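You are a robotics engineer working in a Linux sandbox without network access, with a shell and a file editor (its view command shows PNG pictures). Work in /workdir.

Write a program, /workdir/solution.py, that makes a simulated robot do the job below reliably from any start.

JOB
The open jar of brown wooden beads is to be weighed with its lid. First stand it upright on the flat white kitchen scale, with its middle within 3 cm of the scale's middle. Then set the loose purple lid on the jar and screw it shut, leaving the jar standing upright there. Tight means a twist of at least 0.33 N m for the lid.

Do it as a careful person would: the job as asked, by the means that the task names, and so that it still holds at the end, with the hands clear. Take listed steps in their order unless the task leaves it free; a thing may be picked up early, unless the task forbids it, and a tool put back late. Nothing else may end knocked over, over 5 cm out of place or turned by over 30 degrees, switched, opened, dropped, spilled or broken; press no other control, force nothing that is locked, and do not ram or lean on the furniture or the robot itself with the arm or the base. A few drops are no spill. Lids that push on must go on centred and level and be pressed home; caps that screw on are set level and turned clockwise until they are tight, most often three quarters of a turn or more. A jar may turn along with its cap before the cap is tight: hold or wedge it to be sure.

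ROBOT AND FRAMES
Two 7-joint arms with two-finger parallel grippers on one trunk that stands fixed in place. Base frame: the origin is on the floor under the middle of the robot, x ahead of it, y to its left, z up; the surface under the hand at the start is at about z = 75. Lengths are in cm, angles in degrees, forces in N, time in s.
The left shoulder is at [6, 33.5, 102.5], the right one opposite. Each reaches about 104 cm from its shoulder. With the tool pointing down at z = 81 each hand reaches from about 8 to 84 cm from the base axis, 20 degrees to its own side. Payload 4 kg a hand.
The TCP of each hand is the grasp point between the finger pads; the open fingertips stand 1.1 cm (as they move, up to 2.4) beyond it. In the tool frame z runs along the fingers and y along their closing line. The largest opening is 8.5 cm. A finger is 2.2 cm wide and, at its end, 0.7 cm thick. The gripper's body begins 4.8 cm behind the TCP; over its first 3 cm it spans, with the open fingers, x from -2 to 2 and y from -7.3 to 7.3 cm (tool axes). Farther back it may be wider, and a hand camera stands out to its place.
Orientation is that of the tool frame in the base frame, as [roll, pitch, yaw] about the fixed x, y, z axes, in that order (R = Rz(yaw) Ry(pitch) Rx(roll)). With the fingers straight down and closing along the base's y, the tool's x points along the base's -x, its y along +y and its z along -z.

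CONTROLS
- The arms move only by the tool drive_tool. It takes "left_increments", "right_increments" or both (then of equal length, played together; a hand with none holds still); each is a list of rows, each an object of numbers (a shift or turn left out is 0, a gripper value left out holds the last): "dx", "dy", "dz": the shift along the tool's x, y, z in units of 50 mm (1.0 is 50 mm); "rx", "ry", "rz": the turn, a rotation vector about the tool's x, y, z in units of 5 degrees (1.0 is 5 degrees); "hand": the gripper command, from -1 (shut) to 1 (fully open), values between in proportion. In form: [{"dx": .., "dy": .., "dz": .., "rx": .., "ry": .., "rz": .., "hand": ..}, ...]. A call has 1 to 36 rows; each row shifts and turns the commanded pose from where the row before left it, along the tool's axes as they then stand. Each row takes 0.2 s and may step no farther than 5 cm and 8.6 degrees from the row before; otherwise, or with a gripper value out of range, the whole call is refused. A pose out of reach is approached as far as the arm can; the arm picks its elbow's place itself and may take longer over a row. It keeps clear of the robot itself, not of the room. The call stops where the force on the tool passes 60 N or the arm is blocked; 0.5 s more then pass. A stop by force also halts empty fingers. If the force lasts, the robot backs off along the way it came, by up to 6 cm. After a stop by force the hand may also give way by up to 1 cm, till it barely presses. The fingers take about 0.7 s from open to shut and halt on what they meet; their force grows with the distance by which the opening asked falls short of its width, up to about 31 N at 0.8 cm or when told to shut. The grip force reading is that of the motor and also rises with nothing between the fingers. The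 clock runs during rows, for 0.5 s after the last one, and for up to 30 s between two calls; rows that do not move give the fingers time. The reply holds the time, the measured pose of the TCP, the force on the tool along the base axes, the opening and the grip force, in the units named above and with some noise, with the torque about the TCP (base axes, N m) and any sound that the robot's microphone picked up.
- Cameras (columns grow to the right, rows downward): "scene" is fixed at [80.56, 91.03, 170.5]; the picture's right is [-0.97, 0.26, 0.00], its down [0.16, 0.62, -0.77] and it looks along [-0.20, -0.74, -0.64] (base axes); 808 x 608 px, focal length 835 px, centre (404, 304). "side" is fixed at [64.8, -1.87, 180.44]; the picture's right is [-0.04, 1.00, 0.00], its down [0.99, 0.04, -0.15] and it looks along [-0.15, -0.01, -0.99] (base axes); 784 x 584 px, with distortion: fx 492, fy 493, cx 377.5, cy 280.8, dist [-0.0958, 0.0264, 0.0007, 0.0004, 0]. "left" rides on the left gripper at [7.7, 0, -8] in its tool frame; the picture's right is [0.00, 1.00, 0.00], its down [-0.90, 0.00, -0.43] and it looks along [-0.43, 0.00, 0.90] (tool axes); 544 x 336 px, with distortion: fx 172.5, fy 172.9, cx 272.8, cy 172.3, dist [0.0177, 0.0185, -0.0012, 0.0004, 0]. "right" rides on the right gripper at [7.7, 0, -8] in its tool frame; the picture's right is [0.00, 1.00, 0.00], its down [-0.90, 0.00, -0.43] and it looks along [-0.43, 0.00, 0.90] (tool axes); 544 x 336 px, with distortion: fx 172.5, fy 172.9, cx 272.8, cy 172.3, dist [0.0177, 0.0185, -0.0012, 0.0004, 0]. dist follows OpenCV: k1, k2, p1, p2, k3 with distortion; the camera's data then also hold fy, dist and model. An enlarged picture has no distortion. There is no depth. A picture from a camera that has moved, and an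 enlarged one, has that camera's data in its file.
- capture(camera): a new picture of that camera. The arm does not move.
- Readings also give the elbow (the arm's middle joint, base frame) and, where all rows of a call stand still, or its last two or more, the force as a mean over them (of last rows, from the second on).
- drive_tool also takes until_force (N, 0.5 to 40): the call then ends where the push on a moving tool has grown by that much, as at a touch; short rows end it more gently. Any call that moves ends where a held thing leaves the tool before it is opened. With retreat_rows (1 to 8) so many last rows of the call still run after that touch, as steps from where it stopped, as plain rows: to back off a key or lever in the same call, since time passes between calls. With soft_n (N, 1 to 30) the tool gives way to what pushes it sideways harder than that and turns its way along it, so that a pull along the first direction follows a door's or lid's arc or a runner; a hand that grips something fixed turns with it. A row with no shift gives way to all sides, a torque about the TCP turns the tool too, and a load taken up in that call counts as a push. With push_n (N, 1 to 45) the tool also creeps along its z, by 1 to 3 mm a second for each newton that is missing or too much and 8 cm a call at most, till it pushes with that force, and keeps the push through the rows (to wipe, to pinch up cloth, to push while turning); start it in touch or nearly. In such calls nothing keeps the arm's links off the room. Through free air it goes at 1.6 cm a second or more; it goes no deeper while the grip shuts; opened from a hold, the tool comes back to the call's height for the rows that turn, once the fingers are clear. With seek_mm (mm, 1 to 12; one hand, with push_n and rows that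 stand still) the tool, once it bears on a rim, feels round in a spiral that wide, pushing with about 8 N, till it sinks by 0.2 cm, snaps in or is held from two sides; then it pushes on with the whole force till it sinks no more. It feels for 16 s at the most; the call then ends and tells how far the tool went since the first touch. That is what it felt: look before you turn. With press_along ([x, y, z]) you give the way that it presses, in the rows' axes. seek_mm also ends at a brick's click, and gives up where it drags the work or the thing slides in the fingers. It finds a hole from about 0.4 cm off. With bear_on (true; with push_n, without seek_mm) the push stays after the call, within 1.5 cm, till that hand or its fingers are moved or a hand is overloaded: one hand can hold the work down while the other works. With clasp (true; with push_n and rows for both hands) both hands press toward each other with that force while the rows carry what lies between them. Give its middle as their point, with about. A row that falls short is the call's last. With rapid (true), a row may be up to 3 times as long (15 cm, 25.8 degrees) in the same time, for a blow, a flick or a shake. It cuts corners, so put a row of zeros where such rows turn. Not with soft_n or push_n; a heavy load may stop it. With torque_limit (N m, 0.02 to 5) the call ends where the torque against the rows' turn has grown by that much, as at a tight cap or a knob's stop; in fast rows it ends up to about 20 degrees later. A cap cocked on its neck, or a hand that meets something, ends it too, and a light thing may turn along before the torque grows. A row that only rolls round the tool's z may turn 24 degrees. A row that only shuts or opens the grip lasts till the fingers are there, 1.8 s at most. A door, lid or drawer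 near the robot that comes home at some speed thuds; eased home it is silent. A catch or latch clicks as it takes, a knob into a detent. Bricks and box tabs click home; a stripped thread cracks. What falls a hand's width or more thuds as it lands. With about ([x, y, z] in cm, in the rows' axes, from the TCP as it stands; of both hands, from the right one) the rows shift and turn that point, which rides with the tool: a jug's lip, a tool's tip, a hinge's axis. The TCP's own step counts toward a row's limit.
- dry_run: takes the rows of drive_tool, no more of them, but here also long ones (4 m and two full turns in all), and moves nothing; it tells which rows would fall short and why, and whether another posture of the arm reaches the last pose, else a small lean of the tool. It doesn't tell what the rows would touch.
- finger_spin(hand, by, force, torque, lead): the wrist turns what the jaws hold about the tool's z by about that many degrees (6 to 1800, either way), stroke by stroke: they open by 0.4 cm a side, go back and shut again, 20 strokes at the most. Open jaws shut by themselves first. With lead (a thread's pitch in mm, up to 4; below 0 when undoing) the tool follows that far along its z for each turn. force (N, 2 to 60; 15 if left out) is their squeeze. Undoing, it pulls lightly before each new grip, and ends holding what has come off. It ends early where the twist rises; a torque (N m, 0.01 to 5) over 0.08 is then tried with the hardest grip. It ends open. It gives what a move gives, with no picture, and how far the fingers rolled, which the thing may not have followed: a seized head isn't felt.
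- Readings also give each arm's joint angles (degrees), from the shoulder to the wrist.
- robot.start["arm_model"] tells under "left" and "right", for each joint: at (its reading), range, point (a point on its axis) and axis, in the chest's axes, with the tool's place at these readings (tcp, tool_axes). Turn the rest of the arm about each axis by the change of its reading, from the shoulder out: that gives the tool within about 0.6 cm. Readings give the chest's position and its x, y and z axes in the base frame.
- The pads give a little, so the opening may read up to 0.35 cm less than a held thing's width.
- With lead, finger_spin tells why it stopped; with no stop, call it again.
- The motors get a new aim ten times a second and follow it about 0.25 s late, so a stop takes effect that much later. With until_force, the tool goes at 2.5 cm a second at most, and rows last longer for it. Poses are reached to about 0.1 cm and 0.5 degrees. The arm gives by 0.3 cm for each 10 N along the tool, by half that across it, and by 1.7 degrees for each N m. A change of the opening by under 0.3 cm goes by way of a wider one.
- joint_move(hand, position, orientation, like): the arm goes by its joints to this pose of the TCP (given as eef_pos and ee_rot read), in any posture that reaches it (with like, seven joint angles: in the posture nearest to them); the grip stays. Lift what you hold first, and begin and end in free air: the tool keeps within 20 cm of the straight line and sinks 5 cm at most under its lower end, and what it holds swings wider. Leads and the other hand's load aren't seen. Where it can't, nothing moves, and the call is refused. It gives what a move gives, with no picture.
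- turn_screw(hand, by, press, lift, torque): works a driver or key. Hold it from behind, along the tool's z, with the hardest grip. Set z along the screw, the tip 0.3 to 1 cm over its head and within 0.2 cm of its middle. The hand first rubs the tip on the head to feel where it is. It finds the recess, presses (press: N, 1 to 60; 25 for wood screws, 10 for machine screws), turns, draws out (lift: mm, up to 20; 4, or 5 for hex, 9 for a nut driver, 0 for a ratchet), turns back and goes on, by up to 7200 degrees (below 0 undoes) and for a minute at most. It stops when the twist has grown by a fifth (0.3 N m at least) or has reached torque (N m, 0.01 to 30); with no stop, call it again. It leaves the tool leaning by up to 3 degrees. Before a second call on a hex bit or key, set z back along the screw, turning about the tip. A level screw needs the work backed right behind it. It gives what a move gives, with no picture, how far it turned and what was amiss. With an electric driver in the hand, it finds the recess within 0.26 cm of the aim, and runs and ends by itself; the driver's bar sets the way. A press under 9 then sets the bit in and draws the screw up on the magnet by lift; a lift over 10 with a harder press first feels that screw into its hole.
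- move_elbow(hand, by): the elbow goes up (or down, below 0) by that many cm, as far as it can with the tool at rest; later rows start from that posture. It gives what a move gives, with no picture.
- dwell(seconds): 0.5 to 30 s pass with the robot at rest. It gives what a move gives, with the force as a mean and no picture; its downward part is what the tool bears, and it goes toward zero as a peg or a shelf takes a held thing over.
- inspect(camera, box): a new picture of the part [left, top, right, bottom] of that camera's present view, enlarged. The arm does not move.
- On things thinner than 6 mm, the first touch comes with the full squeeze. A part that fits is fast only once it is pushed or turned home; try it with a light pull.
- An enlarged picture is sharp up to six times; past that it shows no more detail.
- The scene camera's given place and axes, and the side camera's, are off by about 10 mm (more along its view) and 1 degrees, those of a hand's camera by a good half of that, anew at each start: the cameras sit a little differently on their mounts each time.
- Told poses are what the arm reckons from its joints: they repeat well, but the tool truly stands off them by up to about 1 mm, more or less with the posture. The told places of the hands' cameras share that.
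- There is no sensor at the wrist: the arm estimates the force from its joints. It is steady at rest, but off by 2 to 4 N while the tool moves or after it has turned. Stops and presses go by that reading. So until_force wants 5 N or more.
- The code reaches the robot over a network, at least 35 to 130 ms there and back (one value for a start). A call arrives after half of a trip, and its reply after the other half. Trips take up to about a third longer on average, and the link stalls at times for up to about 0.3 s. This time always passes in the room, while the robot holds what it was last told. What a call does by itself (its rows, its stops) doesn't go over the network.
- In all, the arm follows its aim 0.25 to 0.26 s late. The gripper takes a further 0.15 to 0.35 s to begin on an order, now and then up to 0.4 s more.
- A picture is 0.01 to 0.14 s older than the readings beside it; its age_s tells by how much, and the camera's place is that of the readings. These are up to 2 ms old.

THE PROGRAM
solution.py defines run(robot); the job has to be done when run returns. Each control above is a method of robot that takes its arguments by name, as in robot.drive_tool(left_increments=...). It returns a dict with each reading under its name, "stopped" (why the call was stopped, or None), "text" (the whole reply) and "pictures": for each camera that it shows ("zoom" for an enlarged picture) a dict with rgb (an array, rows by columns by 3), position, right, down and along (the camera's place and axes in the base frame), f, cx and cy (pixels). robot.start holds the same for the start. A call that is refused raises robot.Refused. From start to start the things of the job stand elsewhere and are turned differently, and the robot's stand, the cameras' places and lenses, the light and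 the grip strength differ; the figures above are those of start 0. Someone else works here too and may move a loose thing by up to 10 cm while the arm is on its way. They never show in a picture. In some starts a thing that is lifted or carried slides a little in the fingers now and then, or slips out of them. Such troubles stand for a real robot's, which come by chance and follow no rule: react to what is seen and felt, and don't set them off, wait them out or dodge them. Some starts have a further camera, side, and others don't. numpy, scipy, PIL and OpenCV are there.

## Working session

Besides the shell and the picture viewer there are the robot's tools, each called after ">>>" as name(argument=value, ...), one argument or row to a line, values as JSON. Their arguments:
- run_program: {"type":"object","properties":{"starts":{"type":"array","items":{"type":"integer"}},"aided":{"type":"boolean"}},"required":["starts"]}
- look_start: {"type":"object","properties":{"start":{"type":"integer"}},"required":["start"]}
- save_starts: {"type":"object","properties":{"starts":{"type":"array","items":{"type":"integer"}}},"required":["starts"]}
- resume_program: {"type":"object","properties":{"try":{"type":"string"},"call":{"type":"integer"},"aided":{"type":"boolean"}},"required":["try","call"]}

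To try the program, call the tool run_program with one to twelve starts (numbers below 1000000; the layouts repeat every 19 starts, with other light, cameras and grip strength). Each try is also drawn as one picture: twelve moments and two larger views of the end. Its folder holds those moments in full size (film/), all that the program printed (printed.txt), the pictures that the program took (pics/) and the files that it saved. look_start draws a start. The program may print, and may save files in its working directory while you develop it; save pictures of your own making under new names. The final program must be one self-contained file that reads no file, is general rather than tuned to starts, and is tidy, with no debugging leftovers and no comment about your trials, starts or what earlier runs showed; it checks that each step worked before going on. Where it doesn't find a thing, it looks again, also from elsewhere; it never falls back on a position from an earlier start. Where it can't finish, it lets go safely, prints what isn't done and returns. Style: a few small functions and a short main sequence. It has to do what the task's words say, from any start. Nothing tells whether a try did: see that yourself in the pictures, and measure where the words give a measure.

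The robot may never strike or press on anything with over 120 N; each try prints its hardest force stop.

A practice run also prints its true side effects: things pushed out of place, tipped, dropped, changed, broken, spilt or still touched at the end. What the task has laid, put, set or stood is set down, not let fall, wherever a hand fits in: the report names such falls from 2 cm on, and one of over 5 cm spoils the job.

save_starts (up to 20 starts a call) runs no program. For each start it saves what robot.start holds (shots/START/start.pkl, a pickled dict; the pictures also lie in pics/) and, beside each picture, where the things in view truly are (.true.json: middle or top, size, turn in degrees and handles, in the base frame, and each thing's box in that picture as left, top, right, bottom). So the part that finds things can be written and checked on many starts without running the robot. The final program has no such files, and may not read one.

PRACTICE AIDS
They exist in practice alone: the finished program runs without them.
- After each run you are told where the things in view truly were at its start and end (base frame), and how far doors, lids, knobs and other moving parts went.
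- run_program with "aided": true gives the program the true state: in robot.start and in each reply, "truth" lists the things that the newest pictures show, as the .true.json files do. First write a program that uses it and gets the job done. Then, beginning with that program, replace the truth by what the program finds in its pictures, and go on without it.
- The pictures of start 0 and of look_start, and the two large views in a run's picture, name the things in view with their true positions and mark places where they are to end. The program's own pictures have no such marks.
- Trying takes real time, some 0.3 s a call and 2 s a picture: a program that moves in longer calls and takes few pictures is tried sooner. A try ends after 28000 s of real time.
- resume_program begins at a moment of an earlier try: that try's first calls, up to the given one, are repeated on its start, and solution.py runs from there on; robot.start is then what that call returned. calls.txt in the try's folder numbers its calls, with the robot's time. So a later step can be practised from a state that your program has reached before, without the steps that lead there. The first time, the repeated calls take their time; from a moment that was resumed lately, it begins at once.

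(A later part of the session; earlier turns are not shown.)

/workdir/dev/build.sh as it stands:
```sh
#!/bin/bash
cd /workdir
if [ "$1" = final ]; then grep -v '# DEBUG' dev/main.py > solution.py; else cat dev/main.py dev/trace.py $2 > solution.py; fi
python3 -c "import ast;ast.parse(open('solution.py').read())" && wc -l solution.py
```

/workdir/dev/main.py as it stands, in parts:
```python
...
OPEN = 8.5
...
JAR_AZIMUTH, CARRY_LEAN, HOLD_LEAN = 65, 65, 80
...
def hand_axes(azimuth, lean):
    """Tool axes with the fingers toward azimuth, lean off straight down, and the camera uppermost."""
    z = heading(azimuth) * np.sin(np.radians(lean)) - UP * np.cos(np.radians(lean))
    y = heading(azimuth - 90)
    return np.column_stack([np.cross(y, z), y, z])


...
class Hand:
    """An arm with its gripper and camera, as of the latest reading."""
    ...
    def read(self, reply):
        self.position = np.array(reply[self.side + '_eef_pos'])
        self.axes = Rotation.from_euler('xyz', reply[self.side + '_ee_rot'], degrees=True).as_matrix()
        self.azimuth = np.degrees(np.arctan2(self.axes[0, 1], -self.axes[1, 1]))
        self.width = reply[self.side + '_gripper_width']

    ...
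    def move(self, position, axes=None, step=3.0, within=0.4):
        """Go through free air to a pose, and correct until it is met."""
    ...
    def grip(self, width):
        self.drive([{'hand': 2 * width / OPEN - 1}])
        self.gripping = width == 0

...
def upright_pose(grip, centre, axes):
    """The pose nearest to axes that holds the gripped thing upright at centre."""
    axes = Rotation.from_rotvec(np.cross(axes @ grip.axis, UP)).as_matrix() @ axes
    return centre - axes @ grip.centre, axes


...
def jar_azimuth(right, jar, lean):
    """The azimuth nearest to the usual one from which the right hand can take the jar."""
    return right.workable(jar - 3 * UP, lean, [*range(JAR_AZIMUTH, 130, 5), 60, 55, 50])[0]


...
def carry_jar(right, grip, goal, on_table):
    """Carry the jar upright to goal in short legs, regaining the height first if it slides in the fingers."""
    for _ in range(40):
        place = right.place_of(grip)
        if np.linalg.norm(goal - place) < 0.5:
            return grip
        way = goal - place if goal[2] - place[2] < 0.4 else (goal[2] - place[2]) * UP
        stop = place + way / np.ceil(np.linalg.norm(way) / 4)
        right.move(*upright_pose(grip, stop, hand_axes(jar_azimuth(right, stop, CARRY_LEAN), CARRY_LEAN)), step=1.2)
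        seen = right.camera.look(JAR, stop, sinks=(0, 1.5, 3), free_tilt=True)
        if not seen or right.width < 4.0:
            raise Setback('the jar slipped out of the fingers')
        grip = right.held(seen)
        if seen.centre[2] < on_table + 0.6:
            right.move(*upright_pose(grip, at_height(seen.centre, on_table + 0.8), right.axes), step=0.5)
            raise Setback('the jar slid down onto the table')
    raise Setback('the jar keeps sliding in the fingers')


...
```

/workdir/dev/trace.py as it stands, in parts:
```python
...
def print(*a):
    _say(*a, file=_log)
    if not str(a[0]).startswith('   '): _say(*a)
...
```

>>> run_program(
  starts=[1,2,6,8,13,17,11,16],
  aided=true,
)

```text
start 1: the program ran to its end; ended at 101 s after 93 calls; force stops 0; side effects: none; picture: runs/016_start1/film.png
truly, at the start (base frame, cm): bead jar middle [60.5, -21.2, 79.6], turned -60.0 degrees; kitchen scale middle [83.0, 16.0, 75.9], turned -86.0 degrees; lid middle [58.0, 10.0, 75.7], turned -90.0 degrees; left bead box latch middle [71.4, -29.2, 75.6], turned to 70.0 degrees (shut 0.0, open 70.0); right bead box latch middle [67.2, -38.4, 75.6], turned to 70.0 degrees (shut 0.0, open 70.0); winder crank middle [60.3, 34.5, 80.2], turned to 0.0 degrees (shut 0.0, open 360.0); kitchen scale tare button middle [74.8, 9.9, 76.9], slid to -0.0 (shut 0.0, open 0.2); bead box lid middle [75.7, -36.7, 76.1], turned to 184.0 degrees (shut 0.0, open 184.0); index card middle [73.0, -5.0, 75.1], turned -85.0 degrees
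truly, at the end (base frame, cm): bead jar middle [83.3, 16.4, 81.4], turned -40.0 degrees; kitchen scale middle [83.1, 16.4, 75.9], turned -88.0 degrees; index card middle [73.4, -5.2, 75.1], turned -79.0 degrees; kitchen scale tare button middle [74.7, 10.6, 76.9], slid to -0.0 (shut 0.0, open 0.2); rubber stamp middle [88.0, -8.0, 78.9], turned -82.0 degrees; winder crank middle [60.3, 34.5, 80.2], turned to 0.0 degrees (shut 0.0, open 360.0); lid middle [58.0, 10.0, 75.7], turned -90.0 degrees; winder spool middle [70.4, 34.5, 80.7], turned to 0.0 degrees (shut 0.0, open 360.0); glue pot switch middle [99.4, 0.0, 77.0], turned to 12.0 degrees (shut 12.0, open -12.0); glue pot middle [106.0, 0.0, 77.8], turned -90.0 degrees; left bead box latch middle [71.4, -29.2, 75.6], turned to 70.0 degrees (shut 0.0, open 70.0); bead box lid middle [75.7, -36.7, 76.1], turned to 184.0 degrees (shut 0.0, open 184.0); ink pad middle [110.0, -21.0, 75.8], turned -90.0 degrees; right bead box latch middle [67.2, -38.4, 75.6], turned to 70.0 degrees (shut 0.0, open 70.0)
truly, parts that move: left bead box latch turns from 0 (shut) to 70 (open) degrees: 70 at the start, 70 to 70 on the way, 70 at the end; right bead box latch turns from 0 (shut) to 70 (open) degrees: 70 at the start, 70 to 70 on the way, 70 at the end; winder crank turns from 0 (shut) to 360 (open) degrees: 0 at the start, 0 to 0 on the way, 0 at the end; kitchen scale tare button slides from 0 (shut) to 2 (open) mm: -0 at the start, -0 to -0 on the way, -0 at the end; bead box lid turns from 0 (shut) to 184 (open) degrees: 184 at the start, 184 to 184 on the way, 184 at the end; winder spool turns from 0 (shut) to 360 (open) degrees: 0 at the start, 0 to 0 on the way, 0 at the end; glue pot switch turns from 12 (shut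) to -12 (open) degrees: 12 at the start, 12 to 12 on the way, 12 at the end; felt flower turns from 0 (shut) to 55 (open) degrees: 0.2 at the start, 0.2 to 0.2 on the way, 0.2 at the end
INJECT at 1.8 (wanted 2.5), row 0 of 4
Setback: the jar slid down onto the table.
The jar stands 0.3 cm from the middle of the scale.

start 2: the program ran to its end; ended at 95 s after 83 calls; force stops 0; side effects: none; picture: runs/016_start2/film.png
truly, at the start (base frame, cm): bead jar middle [55.6, -28.4, 79.6], turned 152.0 degrees; kitchen scale middle [70.6, 9.4, 75.9], turned 167.0 degrees; lid middle [53.0, 5.0, 75.7], turned -90.0 degrees; winder crank middle [55.3, 29.5, 80.2], turned to 0.0 degrees (shut 0.0, open 360.0); kitchen scale tare button middle [67.1, 19.0, 76.9], slid to -0.0 (shut 0.0, open 0.2); winder spool middle [65.4, 29.5, 80.7], turned to 0.0 degrees (shut 0.0, open 360.0); index card middle [68.0, -10.0, 75.1], turned -85.0 degrees; right bead box latch middle [62.2, -43.4, 75.6], turned to 70.0 degrees (shut 0.0, open 70.0); left bead box latch middle [66.4, -34.2, 75.6], turned to 70.0 degrees (shut 0.0, open 70.0)
truly, at the end (base frame, cm): bead jar middle [70.7, 9.8, 81.4], turned 153.0 degrees; kitchen scale middle [70.6, 9.4, 75.9], turned 167.0 degrees; index card middle [68.0, -10.0, 75.1], turned -85.0 degrees; lid middle [53.0, 5.0, 75.7], turned -90.0 degrees; rubber stamp middle [83.0, -13.0, 78.9], turned -82.0 degrees; winder crank middle [55.3, 29.5, 80.2], turned to 0.0 degrees (shut 0.0, open 360.0); winder spool middle [65.4, 29.5, 80.7], turned to 0.0 degrees (shut 0.0, open 360.0); kitchen scale tare button middle [67.1, 19.0, 76.9], slid to -0.0 (shut 0.0, open 0.2); left bead box latch middle [66.4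, -34.2, 75.6], turned to 70.0 degrees (shut 0.0, open 70.0); glue pot switch middle [94.4, -5.0, 77.0], turned to 12.0 degrees (shut 12.0, open -12.0); bead box lid middle [70.7, -41.7, 76.1], turned to 184.0 degrees (shut 0.0, open 184.0); right bead box latch middle [62.2, -43.4, 75.6], turned to 70.0 degrees (shut 0.0, open 70.0); glue pot middle [101.0, -5.0, 77.8], turned -90.0 degrees
truly, parts that move: winder crank turns from 0 (shut) to 360 (open) degrees: 0 at the start, 0 to 0 on the way, 0 at the end; kitchen scale tare button slides from 0 (shut) to 2 (open) mm: -0 at the start, -0 to -0 on the way, -0 at the end; winder spool turns from 0 (shut) to 360 (open) degrees: 0 at the start, 0 to 0 on the way, 0 at the end; right bead box latch turns from 0 (shut) to 70 (open) degrees: 70 at the start, 70 to 70 on the way, 70 at the end; left bead box latch turns from 0 (shut) to 70 (open) degrees: 70 at the start, 70 to 70 on the way, 70 at the end; bead box lid turns from 0 (shut) to 184 (open) degrees: 184 at the start, 184 to 184 on the way, 184 at the end; glue pot switch turns from 12 (shut) to -12 (open) degrees: 12 at the start, 12 to 12 on the way, 12 at the end; desk lamp switch slides from 0 (shut) to 2 (open) mm: -0 at the start, -0 to -0 on the way, -0 at the end
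INJECT at 4.5 (wanted 5.0), row 2 of 4
Setback: the jar slid down onto the table.
The jar stands 0.2 cm from the middle of the scale.

start 6: the program ran to its end; ended at 91 s after 84 calls; force stops 0; side effects: none; picture: runs/016_start6/film.png
truly, at the start (base frame, cm): bead jar middle [35.9, -5.5, 79.6], turned 6.0 degrees; kitchen scale middle [63.0, 9.8, 75.9], turned -4.0 degrees; left bead box latch middle [61.4, -34.2, 75.6], turned to 70.0 degrees (shut 0.0, open 70.0); winder crank middle [50.3, 29.5, 80.2], turned to 0.0 degrees (shut 0.0, open 360.0); right bead box latch middle [57.2, -43.4, 75.6], turned to 70.0 degrees (shut 0.0, open 70.0); index card middle [63.0, -10.0, 75.1], turned -85.0 degrees; bead box lid middle [65.7, -41.7, 76.1], turned to 184.0 degrees (shut 0.0, open 184.0); winder spool middle [60.4, 29.5, 80.7], turned to 0.0 degrees (shut 0.0, open 360.0); lid middle [48.0, 5.0, 75.7], turned -90.0 degrees; rubber stamp middle [78.0, -13.0, 78.9], turned -82.0 degrees; kitchen scale tare button middle [68.0, 0.9, 76.9], slid to -0.0 (shut 0.0, open 0.2)
truly, at the end (base frame, cm): bead jar middle [63.7, 10.0, 81.4], turned -39.0 degrees; kitchen scale middle [63.1, 10.6, 75.9], turned -6.0 degrees; index card middle [62.3, -10.6, 75.1], turned -91.0 degrees; kitchen scale tare button middle [67.8, 1.5, 76.9], slid to -0.0 (shut 0.0, open 0.2); lid middle [48.0, 5.0, 75.7], turned -90.0 degrees; winder crank middle [50.3, 29.5, 80.2], turned to 0.0 degrees (shut 0.0, open 360.0); rubber stamp middle [78.0, -13.0, 78.9], turned -82.0 degrees; winder spool middle [60.4, 29.5, 80.7], turned to 0.0 degrees (shut 0.0, open 360.0); left bead box latch middle [61.4, -34.2, 75.6], turned to 70.0 degrees (shut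 0.0, open 70.0); glue pot switch middle [89.4, -5.0, 77.0], turned to 12.0 degrees (shut 12.0, open -12.0); bead box lid middle [65.7, -41.7, 76.1], turned to 184.0 degrees (shut 0.0, open 184.0); right bead box latch middle [57.2, -43.4, 75.6], turned to 70.0 degrees (shut 0.0, open 70.0); glue pot middle [96.0, -5.0, 77.8], turned -90.0 degrees
truly, parts that move: left bead box latch turns from 0 (shut) to 70 (open) degrees: 70 at the start, 70 to 70 on the way, 70 at the end; winder crank turns from 0 (shut) to 360 (open) degrees: 0 at the start, 0 to 0 on the way, 0 at the end; right bead box latch turns from 0 (shut) to 70 (open) degrees: 70 at the start, 70 to 70 on the way, 70 at the end; bead box lid turns from 0 (shut) to 184 (open) degrees: 184 at the start, 184 to 184 on the way, 184 at the end; winder spool turns from 0 (shut) to 360 (open) degrees: 0 at the start, 0 to 0 on the way, 0 at the end; kitchen scale tare button slides from 0 (shut) to 2 (open) mm: -0 at the start, -0 to -0 on the way, -0 at the end; glue pot switch turns from 12 (shut) to -12 (open) degrees: 12 at the start, 12 to 12 on the way, 12 at the end; desk lamp switch slides from 0 (shut) to 2 (open) mm: -0 at the start, -0 to -0 on the way, -0 at the end
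INJECT at 1.7 (wanted 1.7), row 1 of 4
Setback: the jar slid down onto the table.
The jar stands 0.6 cm from the middle of the scale.

start 8: the program ran to its end; ended at 99 s after 99 calls; force stops 0; side effects: none; picture: runs/016_start8/film.png
truly, at the start (base frame, cm): bead jar middle [50.4, -33.7, 79.6], turned 4.0 degrees; kitchen scale middle [78.0, 11.0, 75.9], turned -86.0 degrees; right bead box latch middle [62.2, -43.4, 75.6], turned to 70.0 degrees (shut 0.0, open 70.0); left bead box latch middle [66.4, -34.2, 75.6], turned to 70.0 degrees (shut 0.0, open 70.0); bead box lid middle [70.7, -41.7, 76.1], turned to 184.0 degrees (shut 0.0, open 184.0); lid middle [53.0, 5.0, 75.7], turned -90.0 degrees; winder crank middle [55.3, 29.5, 80.2], turned to 0.0 degrees (shut 0.0, open 360.0); winder spool middle [65.4, 29.5, 80.7], turned to 0.0 degrees (shut 0.0, open 360.0); kitchen scale tare button middle [69.8, 4.9, 76.9], slid to -0.0 (shut 0.0, open 0.2); index card middle [68.0, -10.0, 75.1], turned -85.0 degrees
truly, at the end (base frame, cm): bead jar middle [78.5, 11.1, 81.4], turned 19.0 degrees; kitchen scale middle [78.0, 11.0, 75.9], turned -86.0 degrees; index card middle [68.0, -10.0, 75.1], turned -85.0 degrees; kitchen scale tare button middle [69.8, 4.9, 76.9], slid to -0.0 (shut 0.0, open 0.2); rubber stamp middle [83.0, -13.0, 78.9], turned -82.0 degrees; winder spool middle [65.4, 29.5, 80.7], turned to 0.0 degrees (shut 0.0, open 360.0); winder crank middle [55.3, 29.5, 80.2], turned to 0.0 degrees (shut 0.0, open 360.0); lid middle [53.0, 5.0, 75.7], turned -90.0 degrees; glue pot switch middle [94.4, -5.0, 77.0], turned to 12.0 degrees (shut 12.0, open -12.0); glue pot middle [101.0, -5.0, 77.8], turned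 -90.0 degrees; left bead box latch middle [66.4, -34.2, 75.6], turned to 70.0 degrees (shut 0.0, open 70.0); bead box lid middle [70.7, -41.7, 76.1], turned to 184.0 degrees (shut 0.0, open 184.0); ink pad middle [105.0, -26.0, 75.8], turned -90.0 degrees; right bead box latch middle [62.2, -43.4, 75.6], turned to 70.0 degrees (shut 0.0, open 70.0)
truly, parts that move: right bead box latch turns from 0 (shut) to 70 (open) degrees: 70 at the start, 70 to 70 on the way, 70 at the end; left bead box latch turns from 0 (shut) to 70 (open) degrees: 70 at the start, 70 to 70 on the way, 70 at the end; bead box lid turns from 0 (shut) to 184 (open) degrees: 184 at the start, 184 to 184 on the way, 184 at the end; winder crank turns from 0 (shut) to 360 (open) degrees: 0 at the start, 0 to 0 on the way, 0 at the end; winder spool turns from 0 (shut) to 360 (open) degrees: 0 at the start, 0 to 0 on the way, 0 at the end; kitchen scale tare button slides from 0 (shut) to 2 (open) mm: -0 at the start, -0 to -0 on the way, -0 at the end; glue pot switch turns from 12 (shut) to -12 (open) degrees: 12 at the start, 12 to 12 on the way, 12 at the end; desk lamp switch slides from 0 (shut) to 2 (open) mm: -0 at the start, -0 to -0 on the way, -0 at the end
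INJECT at 2.1 (wanted 2.2), row 3 of 5
Setback: the jar does not stand in the middle of the scale.
The jar stands 0.1 cm from the middle of the scale.

start 13: the program ran to its end; ended at 80 s after 71 calls; force stops 0; side effects: none; picture: runs/016_start13/film.png
truly, at the start (base frame, cm): bead jar middle [39.1, -13.3, 79.6], turned -115.0 degrees; kitchen scale middle [78.0, 6.0, 75.9], turned -86.0 degrees; winder crank middle [55.3, 24.5, 80.2], turned to 0.0 degrees (shut 0.0, open 360.0); lid middle [53.0, 0.0, 75.7], turned -90.0 degrees; winder spool middle [65.4, 24.5, 80.7], turned to 0.0 degrees (shut 0.0, open 360.0); kitchen scale tare button middle [69.8, -0.1, 76.9], slid to -0.0 (shut 0.0, open 0.2); index card middle [68.0, -15.0, 75.1], turned -85.0 degrees
truly, at the end (base frame, cm): bead jar middle [78.1, 7.5, 81.4], turned -131.0 degrees; kitchen scale middle [78.0, 6.0, 75.9], turned -86.0 degrees; kitchen scale tare button middle [69.8, -0.1, 76.9], slid to -0.0 (shut 0.0, open 0.2); index card middle [68.0, -15.0, 75.1], turned -85.0 degrees; rubber stamp middle [83.0, -18.0, 78.9], turned -82.0 degrees; winder spool middle [65.4, 24.5, 80.7], turned to 0.0 degrees (shut 0.0, open 360.0); winder crank middle [55.3, 24.5, 80.2], turned to 0.0 degrees (shut 0.0, open 360.0); lid middle [53.0, 0.0, 75.7], turned -90.0 degrees; glue pot switch middle [94.4, -10.0, 77.0], turned to 12.0 degrees (shut 12.0, open -12.0); glue pot middle [101.0, -10.0, 77.8], turned -90.0 degrees; left bead box latch middle [66.4, -39.2, 75.6], turned to 70.0 degrees (shut 0.0, open 70.0); bead box lid middle [70.7, -46.7, 76.1], turned to 184.0 degrees (shut 0.0, open 184.0); ink pad middle [105.0, -31.0, 75.8], turned -90.0 degrees
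truly, parts that move: winder crank turns from 0 (shut) to 360 (open) degrees: 0 at the start, 0 to 0 on the way, 0 at the end; winder spool turns from 0 (shut) to 360 (open) degrees: 0 at the start, 0 to 0 on the way, 0 at the end; kitchen scale tare button slides from 0 (shut) to 2 (open) mm: -0 at the start, -0 to -0 on the way, -0 at the end; left bead box latch turns from 0 (shut) to 70 (open) degrees: 70 at the start, 70 to 70 on the way, 70 at the end; right bead box latch turns from 0 (shut) to 70 (open) degrees: 70 at the start, 70 to 70 on the way, 70 at the end; bead box lid turns from 0 (shut) to 184 (open) degrees: 184 at the start, 184 to 184 on the way, 184 at the end; glue pot switch turns from 12 (shut) to -12 (open) degrees: 12 at the start, 12 to 12 on the way, 12 at the end; desk lamp switch slides from 0 (shut) to 2 (open) mm: -0 at the start, -0 to -0 on the way, -0 at the end
INJECT at 1.5 (wanted 2.5), row 0 of 4
The jar stands 1.4 cm from the middle of the scale.

start 17: the program ran to its end; ended at 76 s after 68 calls; force stops 0; side effects: none; picture: runs/016_start17/film.png
truly, at the start (base frame, cm): bead jar middle [56.7, -16.8, 79.6], turned -121.0 degrees; kitchen scale middle [78.0, 16.0, 75.9], turned -86.0 degrees; lid middle [53.0, 10.0, 75.7], turned -90.0 degrees; winder crank middle [55.3, 34.5, 80.2], turned to 0.0 degrees (shut 0.0, open 360.0); winder spool middle [65.4, 34.5, 80.7], turned to 0.0 degrees (shut 0.0, open 360.0); kitchen scale tare button middle [69.8, 9.9, 76.9], slid to -0.0 (shut 0.0, open 0.2); left bead box latch middle [66.4, -29.2, 75.6], turned to 70.0 degrees (shut 0.0, open 70.0); right bead box latch middle [62.2, -38.4, 75.6], turned to 70.0 degrees (shut 0.0, open 70.0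); bead box lid middle [70.7, -36.7, 76.1], turned to 184.0 degrees (shut 0.0, open 184.0); index card middle [68.0, -5.0, 75.1], turned -85.0 degrees
truly, at the end (base frame, cm): bead jar middle [78.3, 17.6, 81.4], turned -100.0 degrees; kitchen scale middle [78.0, 16.0, 75.9], turned -86.0 degrees; kitchen scale tare button middle [69.8, 9.9, 76.9], slid to -0.0 (shut 0.0, open 0.2); index card middle [68.0, -5.0, 75.1], turned -85.0 degrees; rubber stamp middle [83.0, -8.0, 78.9], turned -82.0 degrees; winder crank middle [55.3, 34.5, 80.2], turned to 0.0 degrees (shut 0.0, open 360.0); winder spool middle [65.4, 34.5, 80.7], turned to 0.0 degrees (shut 0.0, open 360.0); lid middle [53.0, 10.0, 75.7], turned -90.0 degrees; glue pot switch middle [94.4, 0.0, 77.0], turned to 12.0 degrees (shut 12.0, open -12.0); glue pot middle [101.0, 0.0, 77.8], turned -90.0 degrees; left bead box latch middle [66.4, -29.2, 75.6], turned to 70.0 degrees (shut 0.0, open 70.0); bead box lid middle [70.7, -36.7, 76.1], turned to 184.0 degrees (shut 0.0, open 184.0); ink pad middle [105.0, -21.0, 75.8], turned -90.0 degrees
truly, parts that move: winder crank turns from 0 (shut) to 360 (open) degrees: 0 at the start, 0 to 0 on the way, 0 at the end; winder spool turns from 0 (shut) to 360 (open) degrees: 0 at the start, 0 to 0 on the way, 0 at the end; kitchen scale tare button slides from 0 (shut) to 2 (open) mm: -0 at the start, -0 to -0 on the way, -0 at the end; left bead box latch turns from 0 (shut) to 70 (open) degrees: 70 at the start, 70 to 70 on the way, 70 at the end; right bead box latch turns from 0 (shut) to 70 (open) degrees: 70 at the start, 70 to 70 on the way, 70 at the end; bead box lid turns from 0 (shut) to 184 (open) degrees: 184 at the start, 184 to 184 on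 the way, 184 at the end; glue pot switch turns from 12 (shut) to -12 (open) degrees: 12 at the start, 12 to 12 on the way, 12 at the end; desk lamp switch slides from 0 (shut) to 2 (open) mm: -0 at the start, -0 to -0 on the way, -0 at the end
INJECT at 1.7 (wanted 2.2), row 0 of 4
The jar stands 1.6 cm from the middle of the scale.

start 11: the program ran to its end; ended at 98 s after 92 calls; force stops 0; side effects: none; picture: runs/016_start11/film.png
truly, at the start (base frame, cm): bead jar middle [41.6, -28.1, 79.6], turned -90.0 degrees; kitchen scale middle [73.0, 16.0, 75.9], turned -86.0 degrees; lid middle [48.0, 10.0, 75.7], turned -90.0 degrees; kitchen scale tare button middle [64.8, 9.9, 76.9], slid to -0.0 (shut 0.0, open 0.2); index card middle [63.0, -5.0, 75.1], turned -85.0 degrees; winder crank middle [50.3, 34.5, 80.2], turned to 0.0 degrees (shut 0.0, open 360.0); winder spool middle [60.4, 34.5, 80.7], turned to 0.0 degrees (shut 0.0, open 360.0); rubber stamp middle [78.0, -8.0, 78.9], turned -82.0 degrees; left bead box latch middle [61.4, -29.2, 75.6], turned to 70.0 degrees (shut 0.0, open 70.0); right bead box latch middle [57.2, -38.4, 75.6], turned to 70.0 degrees (shut 0.0, open 70.0)
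truly, at the end (base frame, cm): bead jar middle [73.0, 16.4, 81.4], turned -100.0 degrees; kitchen scale middle [73.0, 16.1, 75.9], turned -86.0 degrees; kitchen scale tare button middle [64.8, 10.0, 76.9], slid to -0.0 (shut 0.0, open 0.2); index card middle [62.7, -5.7, 75.1], turned -87.0 degrees; rubber stamp middle [78.0, -8.0, 78.9], turned -82.0 degrees; winder crank middle [50.3, 34.5, 80.2], turned to 0.0 degrees (shut 0.0, open 360.0); lid middle [48.0, 10.0, 75.7], turned -90.0 degrees; winder spool middle [60.4, 34.5, 80.7], turned to 0.0 degrees (shut 0.0, open 360.0); glue pot switch middle [89.4, 0.0, 77.0], turned to 12.0 degrees (shut 12.0, open -12.0); left bead box latch middle [61.4, -29.2, 75.6], turned to 70.0 degrees (shut 0.0, open 70.0); glue pot middle [96.0, 0.0, 77.8], turned -90.0 degrees; bead box lid middle [65.7, -36.7, 76.1], turned to 184.0 degrees (shut 0.0, open 184.0); ink pad middle [100.0, -21.0, 75.8], turned -90.0 degrees; right bead box latch middle [57.2, -38.4, 75.6], turned to 70.0 degrees (shut 0.0, open 70.0)
truly, parts that move: kitchen scale tare button slides from 0 (shut) to 2 (open) mm: -0 at the start, -0 to -0 on the way, -0 at the end; winder crank turns from 0 (shut) to 360 (open) degrees: 0 at the start, 0 to 0 on the way, 0 at the end; winder spool turns from 0 (shut) to 360 (open) degrees: 0 at the start, 0 to 0 on the way, 0 at the end; left bead box latch turns from 0 (shut) to 70 (open) degrees: 70 at the start, 70 to 70 on the way, 70 at the end; right bead box latch turns from 0 (shut) to 70 (open) degrees: 70 at the start, 70 to 70 on the way, 70 at the end; bead box lid turns from 0 (shut) to 184 (open) degrees: 184 at the start, 184 to 184 on the way, 184 at the end; glue pot switch turns from 12 (shut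) to -12 (open) degrees: 12 at the start, 12 to 12 on the way, 12 at the end; desk lamp switch slides from 0 (shut) to 2 (open) mm: -0 at the start, -0 to -0 on the way, -0 at the end
INJECT at 3.6 (wanted 4.4), row 1 of 4
Setback: the jar slid down onto the table.
The jar stands 0.1 cm from the middle of the scale.

start 16: the program ran to its end; ended at 89 s after 92 calls; force stops 0; side effects: none; picture: runs/016_start16/film.png
truly, at the start (base frame, cm): bead jar middle [53.6, -18.3, 79.6], turned -87.0 degrees; kitchen scale middle [78.0, 16.0, 75.9], turned -86.0 degrees; lid middle [53.0, 10.0, 75.7], turned -90.0 degrees; right bead box latch middle [62.2, -38.4, 75.6], turned to 70.0 degrees (shut 0.0, open 70.0); winder crank middle [55.3, 34.5, 80.2], turned to 0.0 degrees (shut 0.0, open 360.0); left bead box latch middle [66.4, -29.2, 75.6], turned to 70.0 degrees (shut 0.0, open 70.0); bead box lid middle [70.7, -36.7, 76.1], turned to 184.0 degrees (shut 0.0, open 184.0); winder spool middle [65.4, 34.5, 80.7], turned to 0.0 degrees (shut 0.0, open 360.0); kitchen scale tare button middle [69.8, 9.9, 76.9], slid to -0.0 (shut 0.0, open 0.2); index card middle [68.0, -5.0, 75.1], turned -85.0 degrees
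truly, at the end (base frame, cm): bead jar middle [78.0, 16.2, 81.4], turned -35.0 degrees; kitchen scale middle [78.0, 16.0, 75.9], turned -86.0 degrees; index card middle [68.0, -5.0, 75.1], turned -85.0 degrees; kitchen scale tare button middle [69.8, 9.9, 76.9], slid to -0.0 (shut 0.0, open 0.2); rubber stamp middle [83.0, -8.0, 78.9], turned -82.0 degrees; winder spool middle [65.4, 34.5, 80.7], turned to 0.0 degrees (shut 0.0, open 360.0); lid middle [53.0, 10.0, 75.7], turned -90.0 degrees; winder crank middle [55.3, 34.5, 80.2], turned to 0.0 degrees (shut 0.0, open 360.0); glue pot switch middle [94.4, 0.0, 77.0], turned to 12.0 degrees (shut 12.0, open -12.0); left bead box latch middle [66.4, -29.2, 75.6], turned to 70.0 degrees (shut 0.0, open 70.0); glue pot middle [101.0, 0.0, 77.8], turned -90.0 degrees; bead box lid middle [70.7, -36.7, 76.1], turned to 184.0 degrees (shut 0.0, open 184.0); ink pad middle [105.0, -21.0, 75.8], turned -90.0 degrees; right bead box latch middle [62.2, -38.4, 75.6], turned to 70.0 degrees (shut 0.0, open 70.0)
truly, parts that move: right bead box latch turns from 0 (shut) to 70 (open) degrees: 70 at the start, 70 to 70 on the way, 70 at the end; winder crank turns from 0 (shut) to 360 (open) degrees: 0 at the start, 0 to 0 on the way, 0 at the end; left bead box latch turns from 0 (shut) to 70 (open) degrees: 70 at the start, 70 to 70 on the way, 70 at the end; bead box lid turns from 0 (shut) to 184 (open) degrees: 184 at the start, 184 to 184 on the way, 184 at the end; winder spool turns from 0 (shut) to 360 (open) degrees: 0 at the start, 0 to 0 on the way, 0 at the end; kitchen scale tare button slides from 0 (shut) to 2 (open) mm: -0 at the start, -0 to -0 on the way, -0 at the end; glue pot switch turns from 12 (shut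) to -12 (open) degrees: 12 at the start, 12 to 12 on the way, 12 at the end; desk lamp switch slides from 0 (shut) to 2 (open) mm: -0 at the start, -0 to -0 on the way, -0 at the end
INJECT at 1.9 (wanted 2.6), row 3 of 5
Setback: the jar does not stand in the middle of the scale.
The jar stands 0.1 cm from the middle of the scale.
```

```bash
cd /workdir; for s in 8 13 1; do echo == $s; awk '/INJECT/{f=1} f{print; n++} n>24{exit}' runs/016_start$s/trace.txt | sed -E 's/ q \[[^]]*\]//; s/guess \[[^]]*\] //' | cut -c1-200; done
```

```text
== 8
INJECT at 2.1 (wanted 2.2), row 3 of 5
      t58 r [73.2  -0.22 82.16] az 64.9 lean 64.8 w 5.96 22.9 F [-4.6, 0.0, -1.3]  
      t60 r [73.24 -0.25 82.27] az 65.3 lean 64.9 w 5.92 22.5 F [-3.5, 0.4, 3.5]  
      t61 r [73.24 -0.25 82.27] az 65.3 lean 64.9 w 5.92 22.4 F [-3.7, 0.3, 3.4]  
    look24 right jar -> [72.7  -1.7  83.94] q0.53 tilt 6.0 | [72.7  -1.69 83.93] q0.53 tilt 6.1 TRUE [72.8  -0.9  82.87] tilt 21
      t62 r [73.22 -0.11 84.15] az 64.9 lean 70.6 w 5.92 23.0 F [-4.9, 1.1, -2.8]  
    look25 right jar -> [72.62 -1.69 85.58] q0.73 tilt 2.0 | [72.62 -1.69 85.58] q0.73 tilt 2.1 TRUE [72.8  -0.5  84.47] tilt 27
      t63 r [74.59  3.12 84.17] az 65.1 lean 70.5 w 5.92 22.3 F [-3.1, -0.1, -2.1]  
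    look26 right jar -> [74.05  1.49 85.61] q0.73 tilt 2.5 | [74.05  1.49 85.61] q0.73 tilt 2.5 TRUE [74.2   2.7  84.57] tilt 27
      t65 r [76.03  6.26 84.25] az 65.0 lean 70.5 w 5.92 22.0 F [-4.1, 0.4, -2.4]  
    look27 right jar -> [75.47  4.67 85.7 ] q0.73 tilt 2.6 | [75.47  4.67 85.7 ] q0.73 tilt 2.8 TRUE [75.6   5.8  84.67] tilt 27
      t66 r [77.38  9.45 84.2 ] az 65.0 lean 70.5 w 5.92 22.7 F [-4.2, 0.7, -1.5]  
    look28 right jar -> [76.84  7.85 85.67] q0.71 tilt 2.3 | [77.54  9.02 84.68] q0.38 tilt 24.5 TRUE [77.    9.   84.57] tilt 27
      t68 r [78.87 12.58 84.4 ] az 65.0 lean 70.5 w 5.92 22.4 F [-3.3, 0.2, -2.7]  
    look29 right jar -> [78.31 10.95 85.82] q0.73 tilt 2.5 | [78.31 10.95 85.81] q0.73 tilt 2.6 TRUE [78.5  12.2  84.77] tilt 27
   # scale near (array([78.75, 11.25, 76.8 ]), np.float64(6.0), np.float64(0.5))
    look30 left jar -> [84.45  8.49 77.17] q0.20 tilt 0.0 TRUE [78.5  12.2  84.77] tilt 27
      t71 r [78.9  12.61 83.55] az 65.0 lean 70.6 w 5.92 22.2 F [0.8, 1.7, 1.4] stopped in row 10 (right hand): the force on the tool changed by as much as was asked; the commanded pose now lies on th
      t73 r [78.9  12.61 83.53] az 65.0 lean 70.6 w 8.53 0.1 F [0.6, -0.4, 1.3]  
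      t75 r [75.82  5.7  86.22] az 65.0 lean 70.6 w 8.53 0.2 F [1.9, 0.0, 0.4]  
      t76 r [71.68 -3.39 95.27] az 65.3 lean 70.6 w 8.53 0.0 F [0.8, 2.1, 0.3]  
    look31 left jar -> [78.88 14.8  85.28] q1.00 tilt 0.0 TRUE [78.7  14.6  84.67] tilt 0
   # scale near (array([78.5 , 11.25, 76.8 ]), np.float64(3.0), np.float64(0.87))
Setback: the jar does not stand in the middle of the scale.
    look32 right jar -> [78.69 14.7  84.68] q0.91 tilt 0.0 TRUE [78.7  14.6  84.67] tilt 0
== 13
INJECT at 1.5 (wanted 2.5), row 0 of 4
      t58 r [72.19 -5.12 82.32] az 64.9 lean 65.3 w 5.96 19.6 F [-1.4, -0.8, -3.3]  
      t60 r [72.22 -5.18 82.35] az 65.0 lean 65.3 w 5.88 19.5 F [-1.3, -1.0, -2.0]  
      t61 r [73.2  -3.01 82.74] az 65.0 lean 65.5 w 5.84 19.2 F [-0.4, -0.2, 2.0]  
      t62 r [73.24 -3.02 82.72] az 65.1 lean 65.6 w 5.84 19.3 F [-1.9, 0.8, 6.6]  
      t63 r [73.27 -3.17 82.66] az 65.1 lean 65.8 w 5.84 19.0 F [-1.7, 1.4, 10.3]  
    look23 right jar -> [72.88 -4.37 84.31] q0.79 tilt 3.5 | [72.79 -4.57 84.13] q0.79 tilt 151.2 | [72.94 -4.27 84.31] q0.71 tilt 1.6 TRUE [72.9  -3.9  83.87] tilt 10
      t64 r [73.12 -3.49 82.65] az 64.8 lean 64.8 w 5.84 19.4 F [-0.9, 0.5, -2.0]  
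      t65 r [73.27 -3.15 83.81] az 65.2 lean 65.7 w 5.84 19.3 F [-0.8, -0.4, -4.0]  
    look24 right jar -> [72.89 -4.38 85.5 ] q1.00 tilt 4.2 | [72.9  -4.38 85.52] q0.94 tilt 3.9 TRUE [72.9  -3.8  85.07] tilt 9
      t67 r [74.95  0.41 83.78] az 64.8 lean 65.7 w 5.76 18.3 F [-1.0, -0.4, -3.9]  
    look25 right jar -> [74.49 -0.81 85.39] q1.00 tilt 3.0 | [74.35 -1.05 85.31] q0.99 tilt 28.9 TRUE [74.6  -0.3  84.97] tilt 9
      t69 r [76.71  3.83 83.84] az 64.8 lean 65.7 w 5.76 18.5 F [-0.5, 0.3, -2.3]  
    look26 right jar -> [76.24  2.64 85.44] q1.00 tilt 2.9 | [76.11  2.39 85.36] q0.97 tilt 29.0 TRUE [76.3   3.1  85.07] tilt 9
      t71 r [78.33  7.36 83.84] az 65.3 lean 65.7 w 5.76 18.4 F [-0.2, -0.1, -3.5]  
    look27 right jar -> [77.88  6.17 85.4 ] q1.00 tilt 2.6 | [77.74  5.91 85.33] q0.96 tilt 29.3 TRUE [78.    6.7  85.07] tilt 9
   # scale near (array([77.25,  6.  , 76.8 ]), np.float64(6.0), np.float64(0.62))
    look28 left jar -> [77.7   5.57 84.21] q0.34 tilt 0.0 TRUE [78.    6.6  85.07] tilt 9
      t74 r [78.37  7.39 83.16] az 65.3 lean 65.7 w 5.76 18.2 F [0.4, -0.1, 0.9] stopped in row 9 (right hand): the force on the tool changed by as much as was asked; the commanded pose now lies on th
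      t76 r [78.37  7.39 83.15] az 65.2 lean 65.7 w 8.52 0.1 F [0.5, -0.4, 0.5]  
      t78 r [75.35  0.68 86.47] az 65.3 lean 65.7 w 8.52 0.1 F [-1.2, 0.8, -0.7]  
      t79 r [71.11 -8.38 95.43] az 65.2 lean 65.7 w 8.52 0.1 F [-1.3, 0.2, 0.2]  
    look29 left jar -> [77.63  7.05 83.75] q1.00 tilt 0.0 TRUE [78.1   7.5  84.67] tilt 0
   # scale near (array([77.25,  5.75, 76.8 ]), np.float64(3.0), np.float64(0.85))
The jar stands 1.4 cm from the middle of the scale.
== 1
INJECT at 1.8 (wanted 2.5), row 0 of 4
      t54 r [77.69  4.08 82.14] az 65.1 lean 65.0 w 5.92 21.4 F [-1.6, -2.3, 0.6]  
      t56 r [77.66  4.1  82.19] az 65.0 lean 65.1 w 5.88 21.7 F [-2.1, -1.0, 2.0]  
      t58 r [78.79  6.04 82.6 ] az 65.0 lean 65.2 w 5.8 19.3 F [-2.0, -3.7, 6.4]  
      t59 r [78.8   6.11 82.59] az 64.9 lean 65.4 w 5.75 19.2 F [-1.6, -3.1, 10.5]  
      t60 r [78.79  6.15 82.58] az 65.1 lean 65.1 w 5.75 19.7 F [-0.7, -2.8, 14.0]  
      t61 r [78.77  6.15 82.58] az 65.1 lean 65.2 w 5.75 19.4 F [1.4, -1.4, 17.9]  
    look21 right jar -> [78.48  6.05 83.41] q0.56 tilt 14.5 | [78.72  6.62 83.18] q0.93 tilt 24.2 TRUE [78.5   5.5  82.07] tilt 23
      t62 r [78.78  6.   82.47] az 65.7 lean 87.8 w 5.75 18.8 F [-0.9, -6.6, 14.7]  
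      t64 r [78.82  6.21 82.49] az 65.8 lean 87.6 w 5.75 18.7 F [-0.2, -8.1, 9.4]  
      t65 r [78.72  6.41 82.5 ] az 66.1 lean 87.7 w 5.75 19.3 F [0.9, -7.5, 5.0]  
      t66 r [78.66  6.65 82.6 ] az 66.0 lean 88.0 w 5.75 19.6 F [0.0, -7.3, 1.2]  
Setback: the jar slid down onto the table.
      t67 r [78.69  6.66 82.51] az 66.0 lean 88.2 w 5.75 18.1 F [0.3, -0.5, 1.5] stopped in row 5 (right hand): the force on the tool changed by as much as was asked; the commanded pose now lies on th
      t69 r [78.54  6.85 82.48] az 66.1 lean 88.3 w 8.47 0.1 F [-2.2, 2.9, 1.0]  
      t71 r [75.33 -0.45 82.76] az 66.0 lean 88.2 w 8.47 0.1 F [-0.9, 2.7, 0.8]  
      t73 r [71.37 -9.65 91.76] az 66.3 lean 88.3 w 8.47 0.2 F [-1.1, 3.8, 0.4]  
    look22 right jar -> [77.98  3.63 82.78] q0.83 tilt 0.0 TRUE [77.9   3.6  82.87] tilt 0
   # scale near (array([82.75, 15.75, 76.8 ]), np.float64(0.0), np.float64(0.93))
      t74 l [ 63.79  24.74 104.82] az -21.9 lean 35.2 w 8.53 0.0 F [-3.2, -5.7, -5.4]  
   # scale near (array([82.75, 15.75, 76.8 ]), np.float64(0.0), np.float64(0.94))
      t76 r [72.68 -7.71 91.22] az 65.3 lean 65.1 w 8.47 0.1 F [-1.5, 1.3, 0.8]  
    look23 right jar -> [78.    3.57 82.88] q0.84 tilt 0.0 TRUE [77.9   3.6  82.87] tilt 0
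      t79 r [74.99 -2.85 82.25] az 64.8 lean 65.1 w 8.47 0.1 F [-1.4, 3.5, 1.0]  
    look24 right jar -> [77.95  3.55 82.92] q0.83 tilt 0.0 TRUE [77.9   3.6  82.87] tilt 0
```

```bash
cd /workdir/dev && python3 - <<'EOF'
s=open('main.py').read()
def rep(a,b):
    global s
    assert s.count(a)==1,(s.count(a),a)
    s=s.replace(a,b)
rep('''        right.move(*upright_pose(grip, stop, hand_axes(jar_azimuth(right, stop, CARRY_LEAN), CARRY_LEAN)), step=1.2)
''','''        axes = hand_axes(jar_azimuth(right, stop, CARRY_LEAN), CARRY_LEAN)
        right.move(*upright_pose(grip, stop, axes), step=1.2, within=1.0)
''')
rep('''right.axes), step=0.5)
''','''right.axes), step=0.5, within=1.0)
''')
open('main.py','w').write(s)
EOF
cat > inj_lid.py <<'EOF'

# practice only: let the lid go somewhere on its way to the jar
_drive = Hand.drive
_state = {'way': 0.0}
def _inj_drive(self, rows, **options):
    if self.side == 'left' and self.gripping and not _state.get('done') and not options and len(rows) > 2:
        for i, row in enumerate(rows[:-1]):
            _state['way'] += np.linalg.norm([row.get(k, 0) for k in ('dx', 'dy', 'dz')]) * 5
            if _state['way'] > _state['at']:
                _state['done'] = True
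                print('INJECT at %.1f, row %d of %d' % (_state['way'], i, len(rows)), self.position)
                rows = [dict(r) for r in rows]
                rows[max(i - 2, 0)]['hand'] = 2 * 5.45 / OPEN - 1
                _drive(self, rows[:i + 2])
                return _drive(self, [{'hand': -1}]) | {'stopped': 'injected'}
    return _drive(self, rows, **options)
Hand.drive = _inj_drive
_run = run
def run(robot):
    _state['at'] = np.random.default_rng(int(robot.start['pictures']['left']['rgb'].sum())).uniform(14, 38)
    _run(robot)
def screw_lid(cell, lid):
    cell.left.grip(6.3)
    return 0.0
def check_result(cell):
    pass
EOF
./build.sh debug dev/inj_lid.py
```

```text
806 solution.py
```

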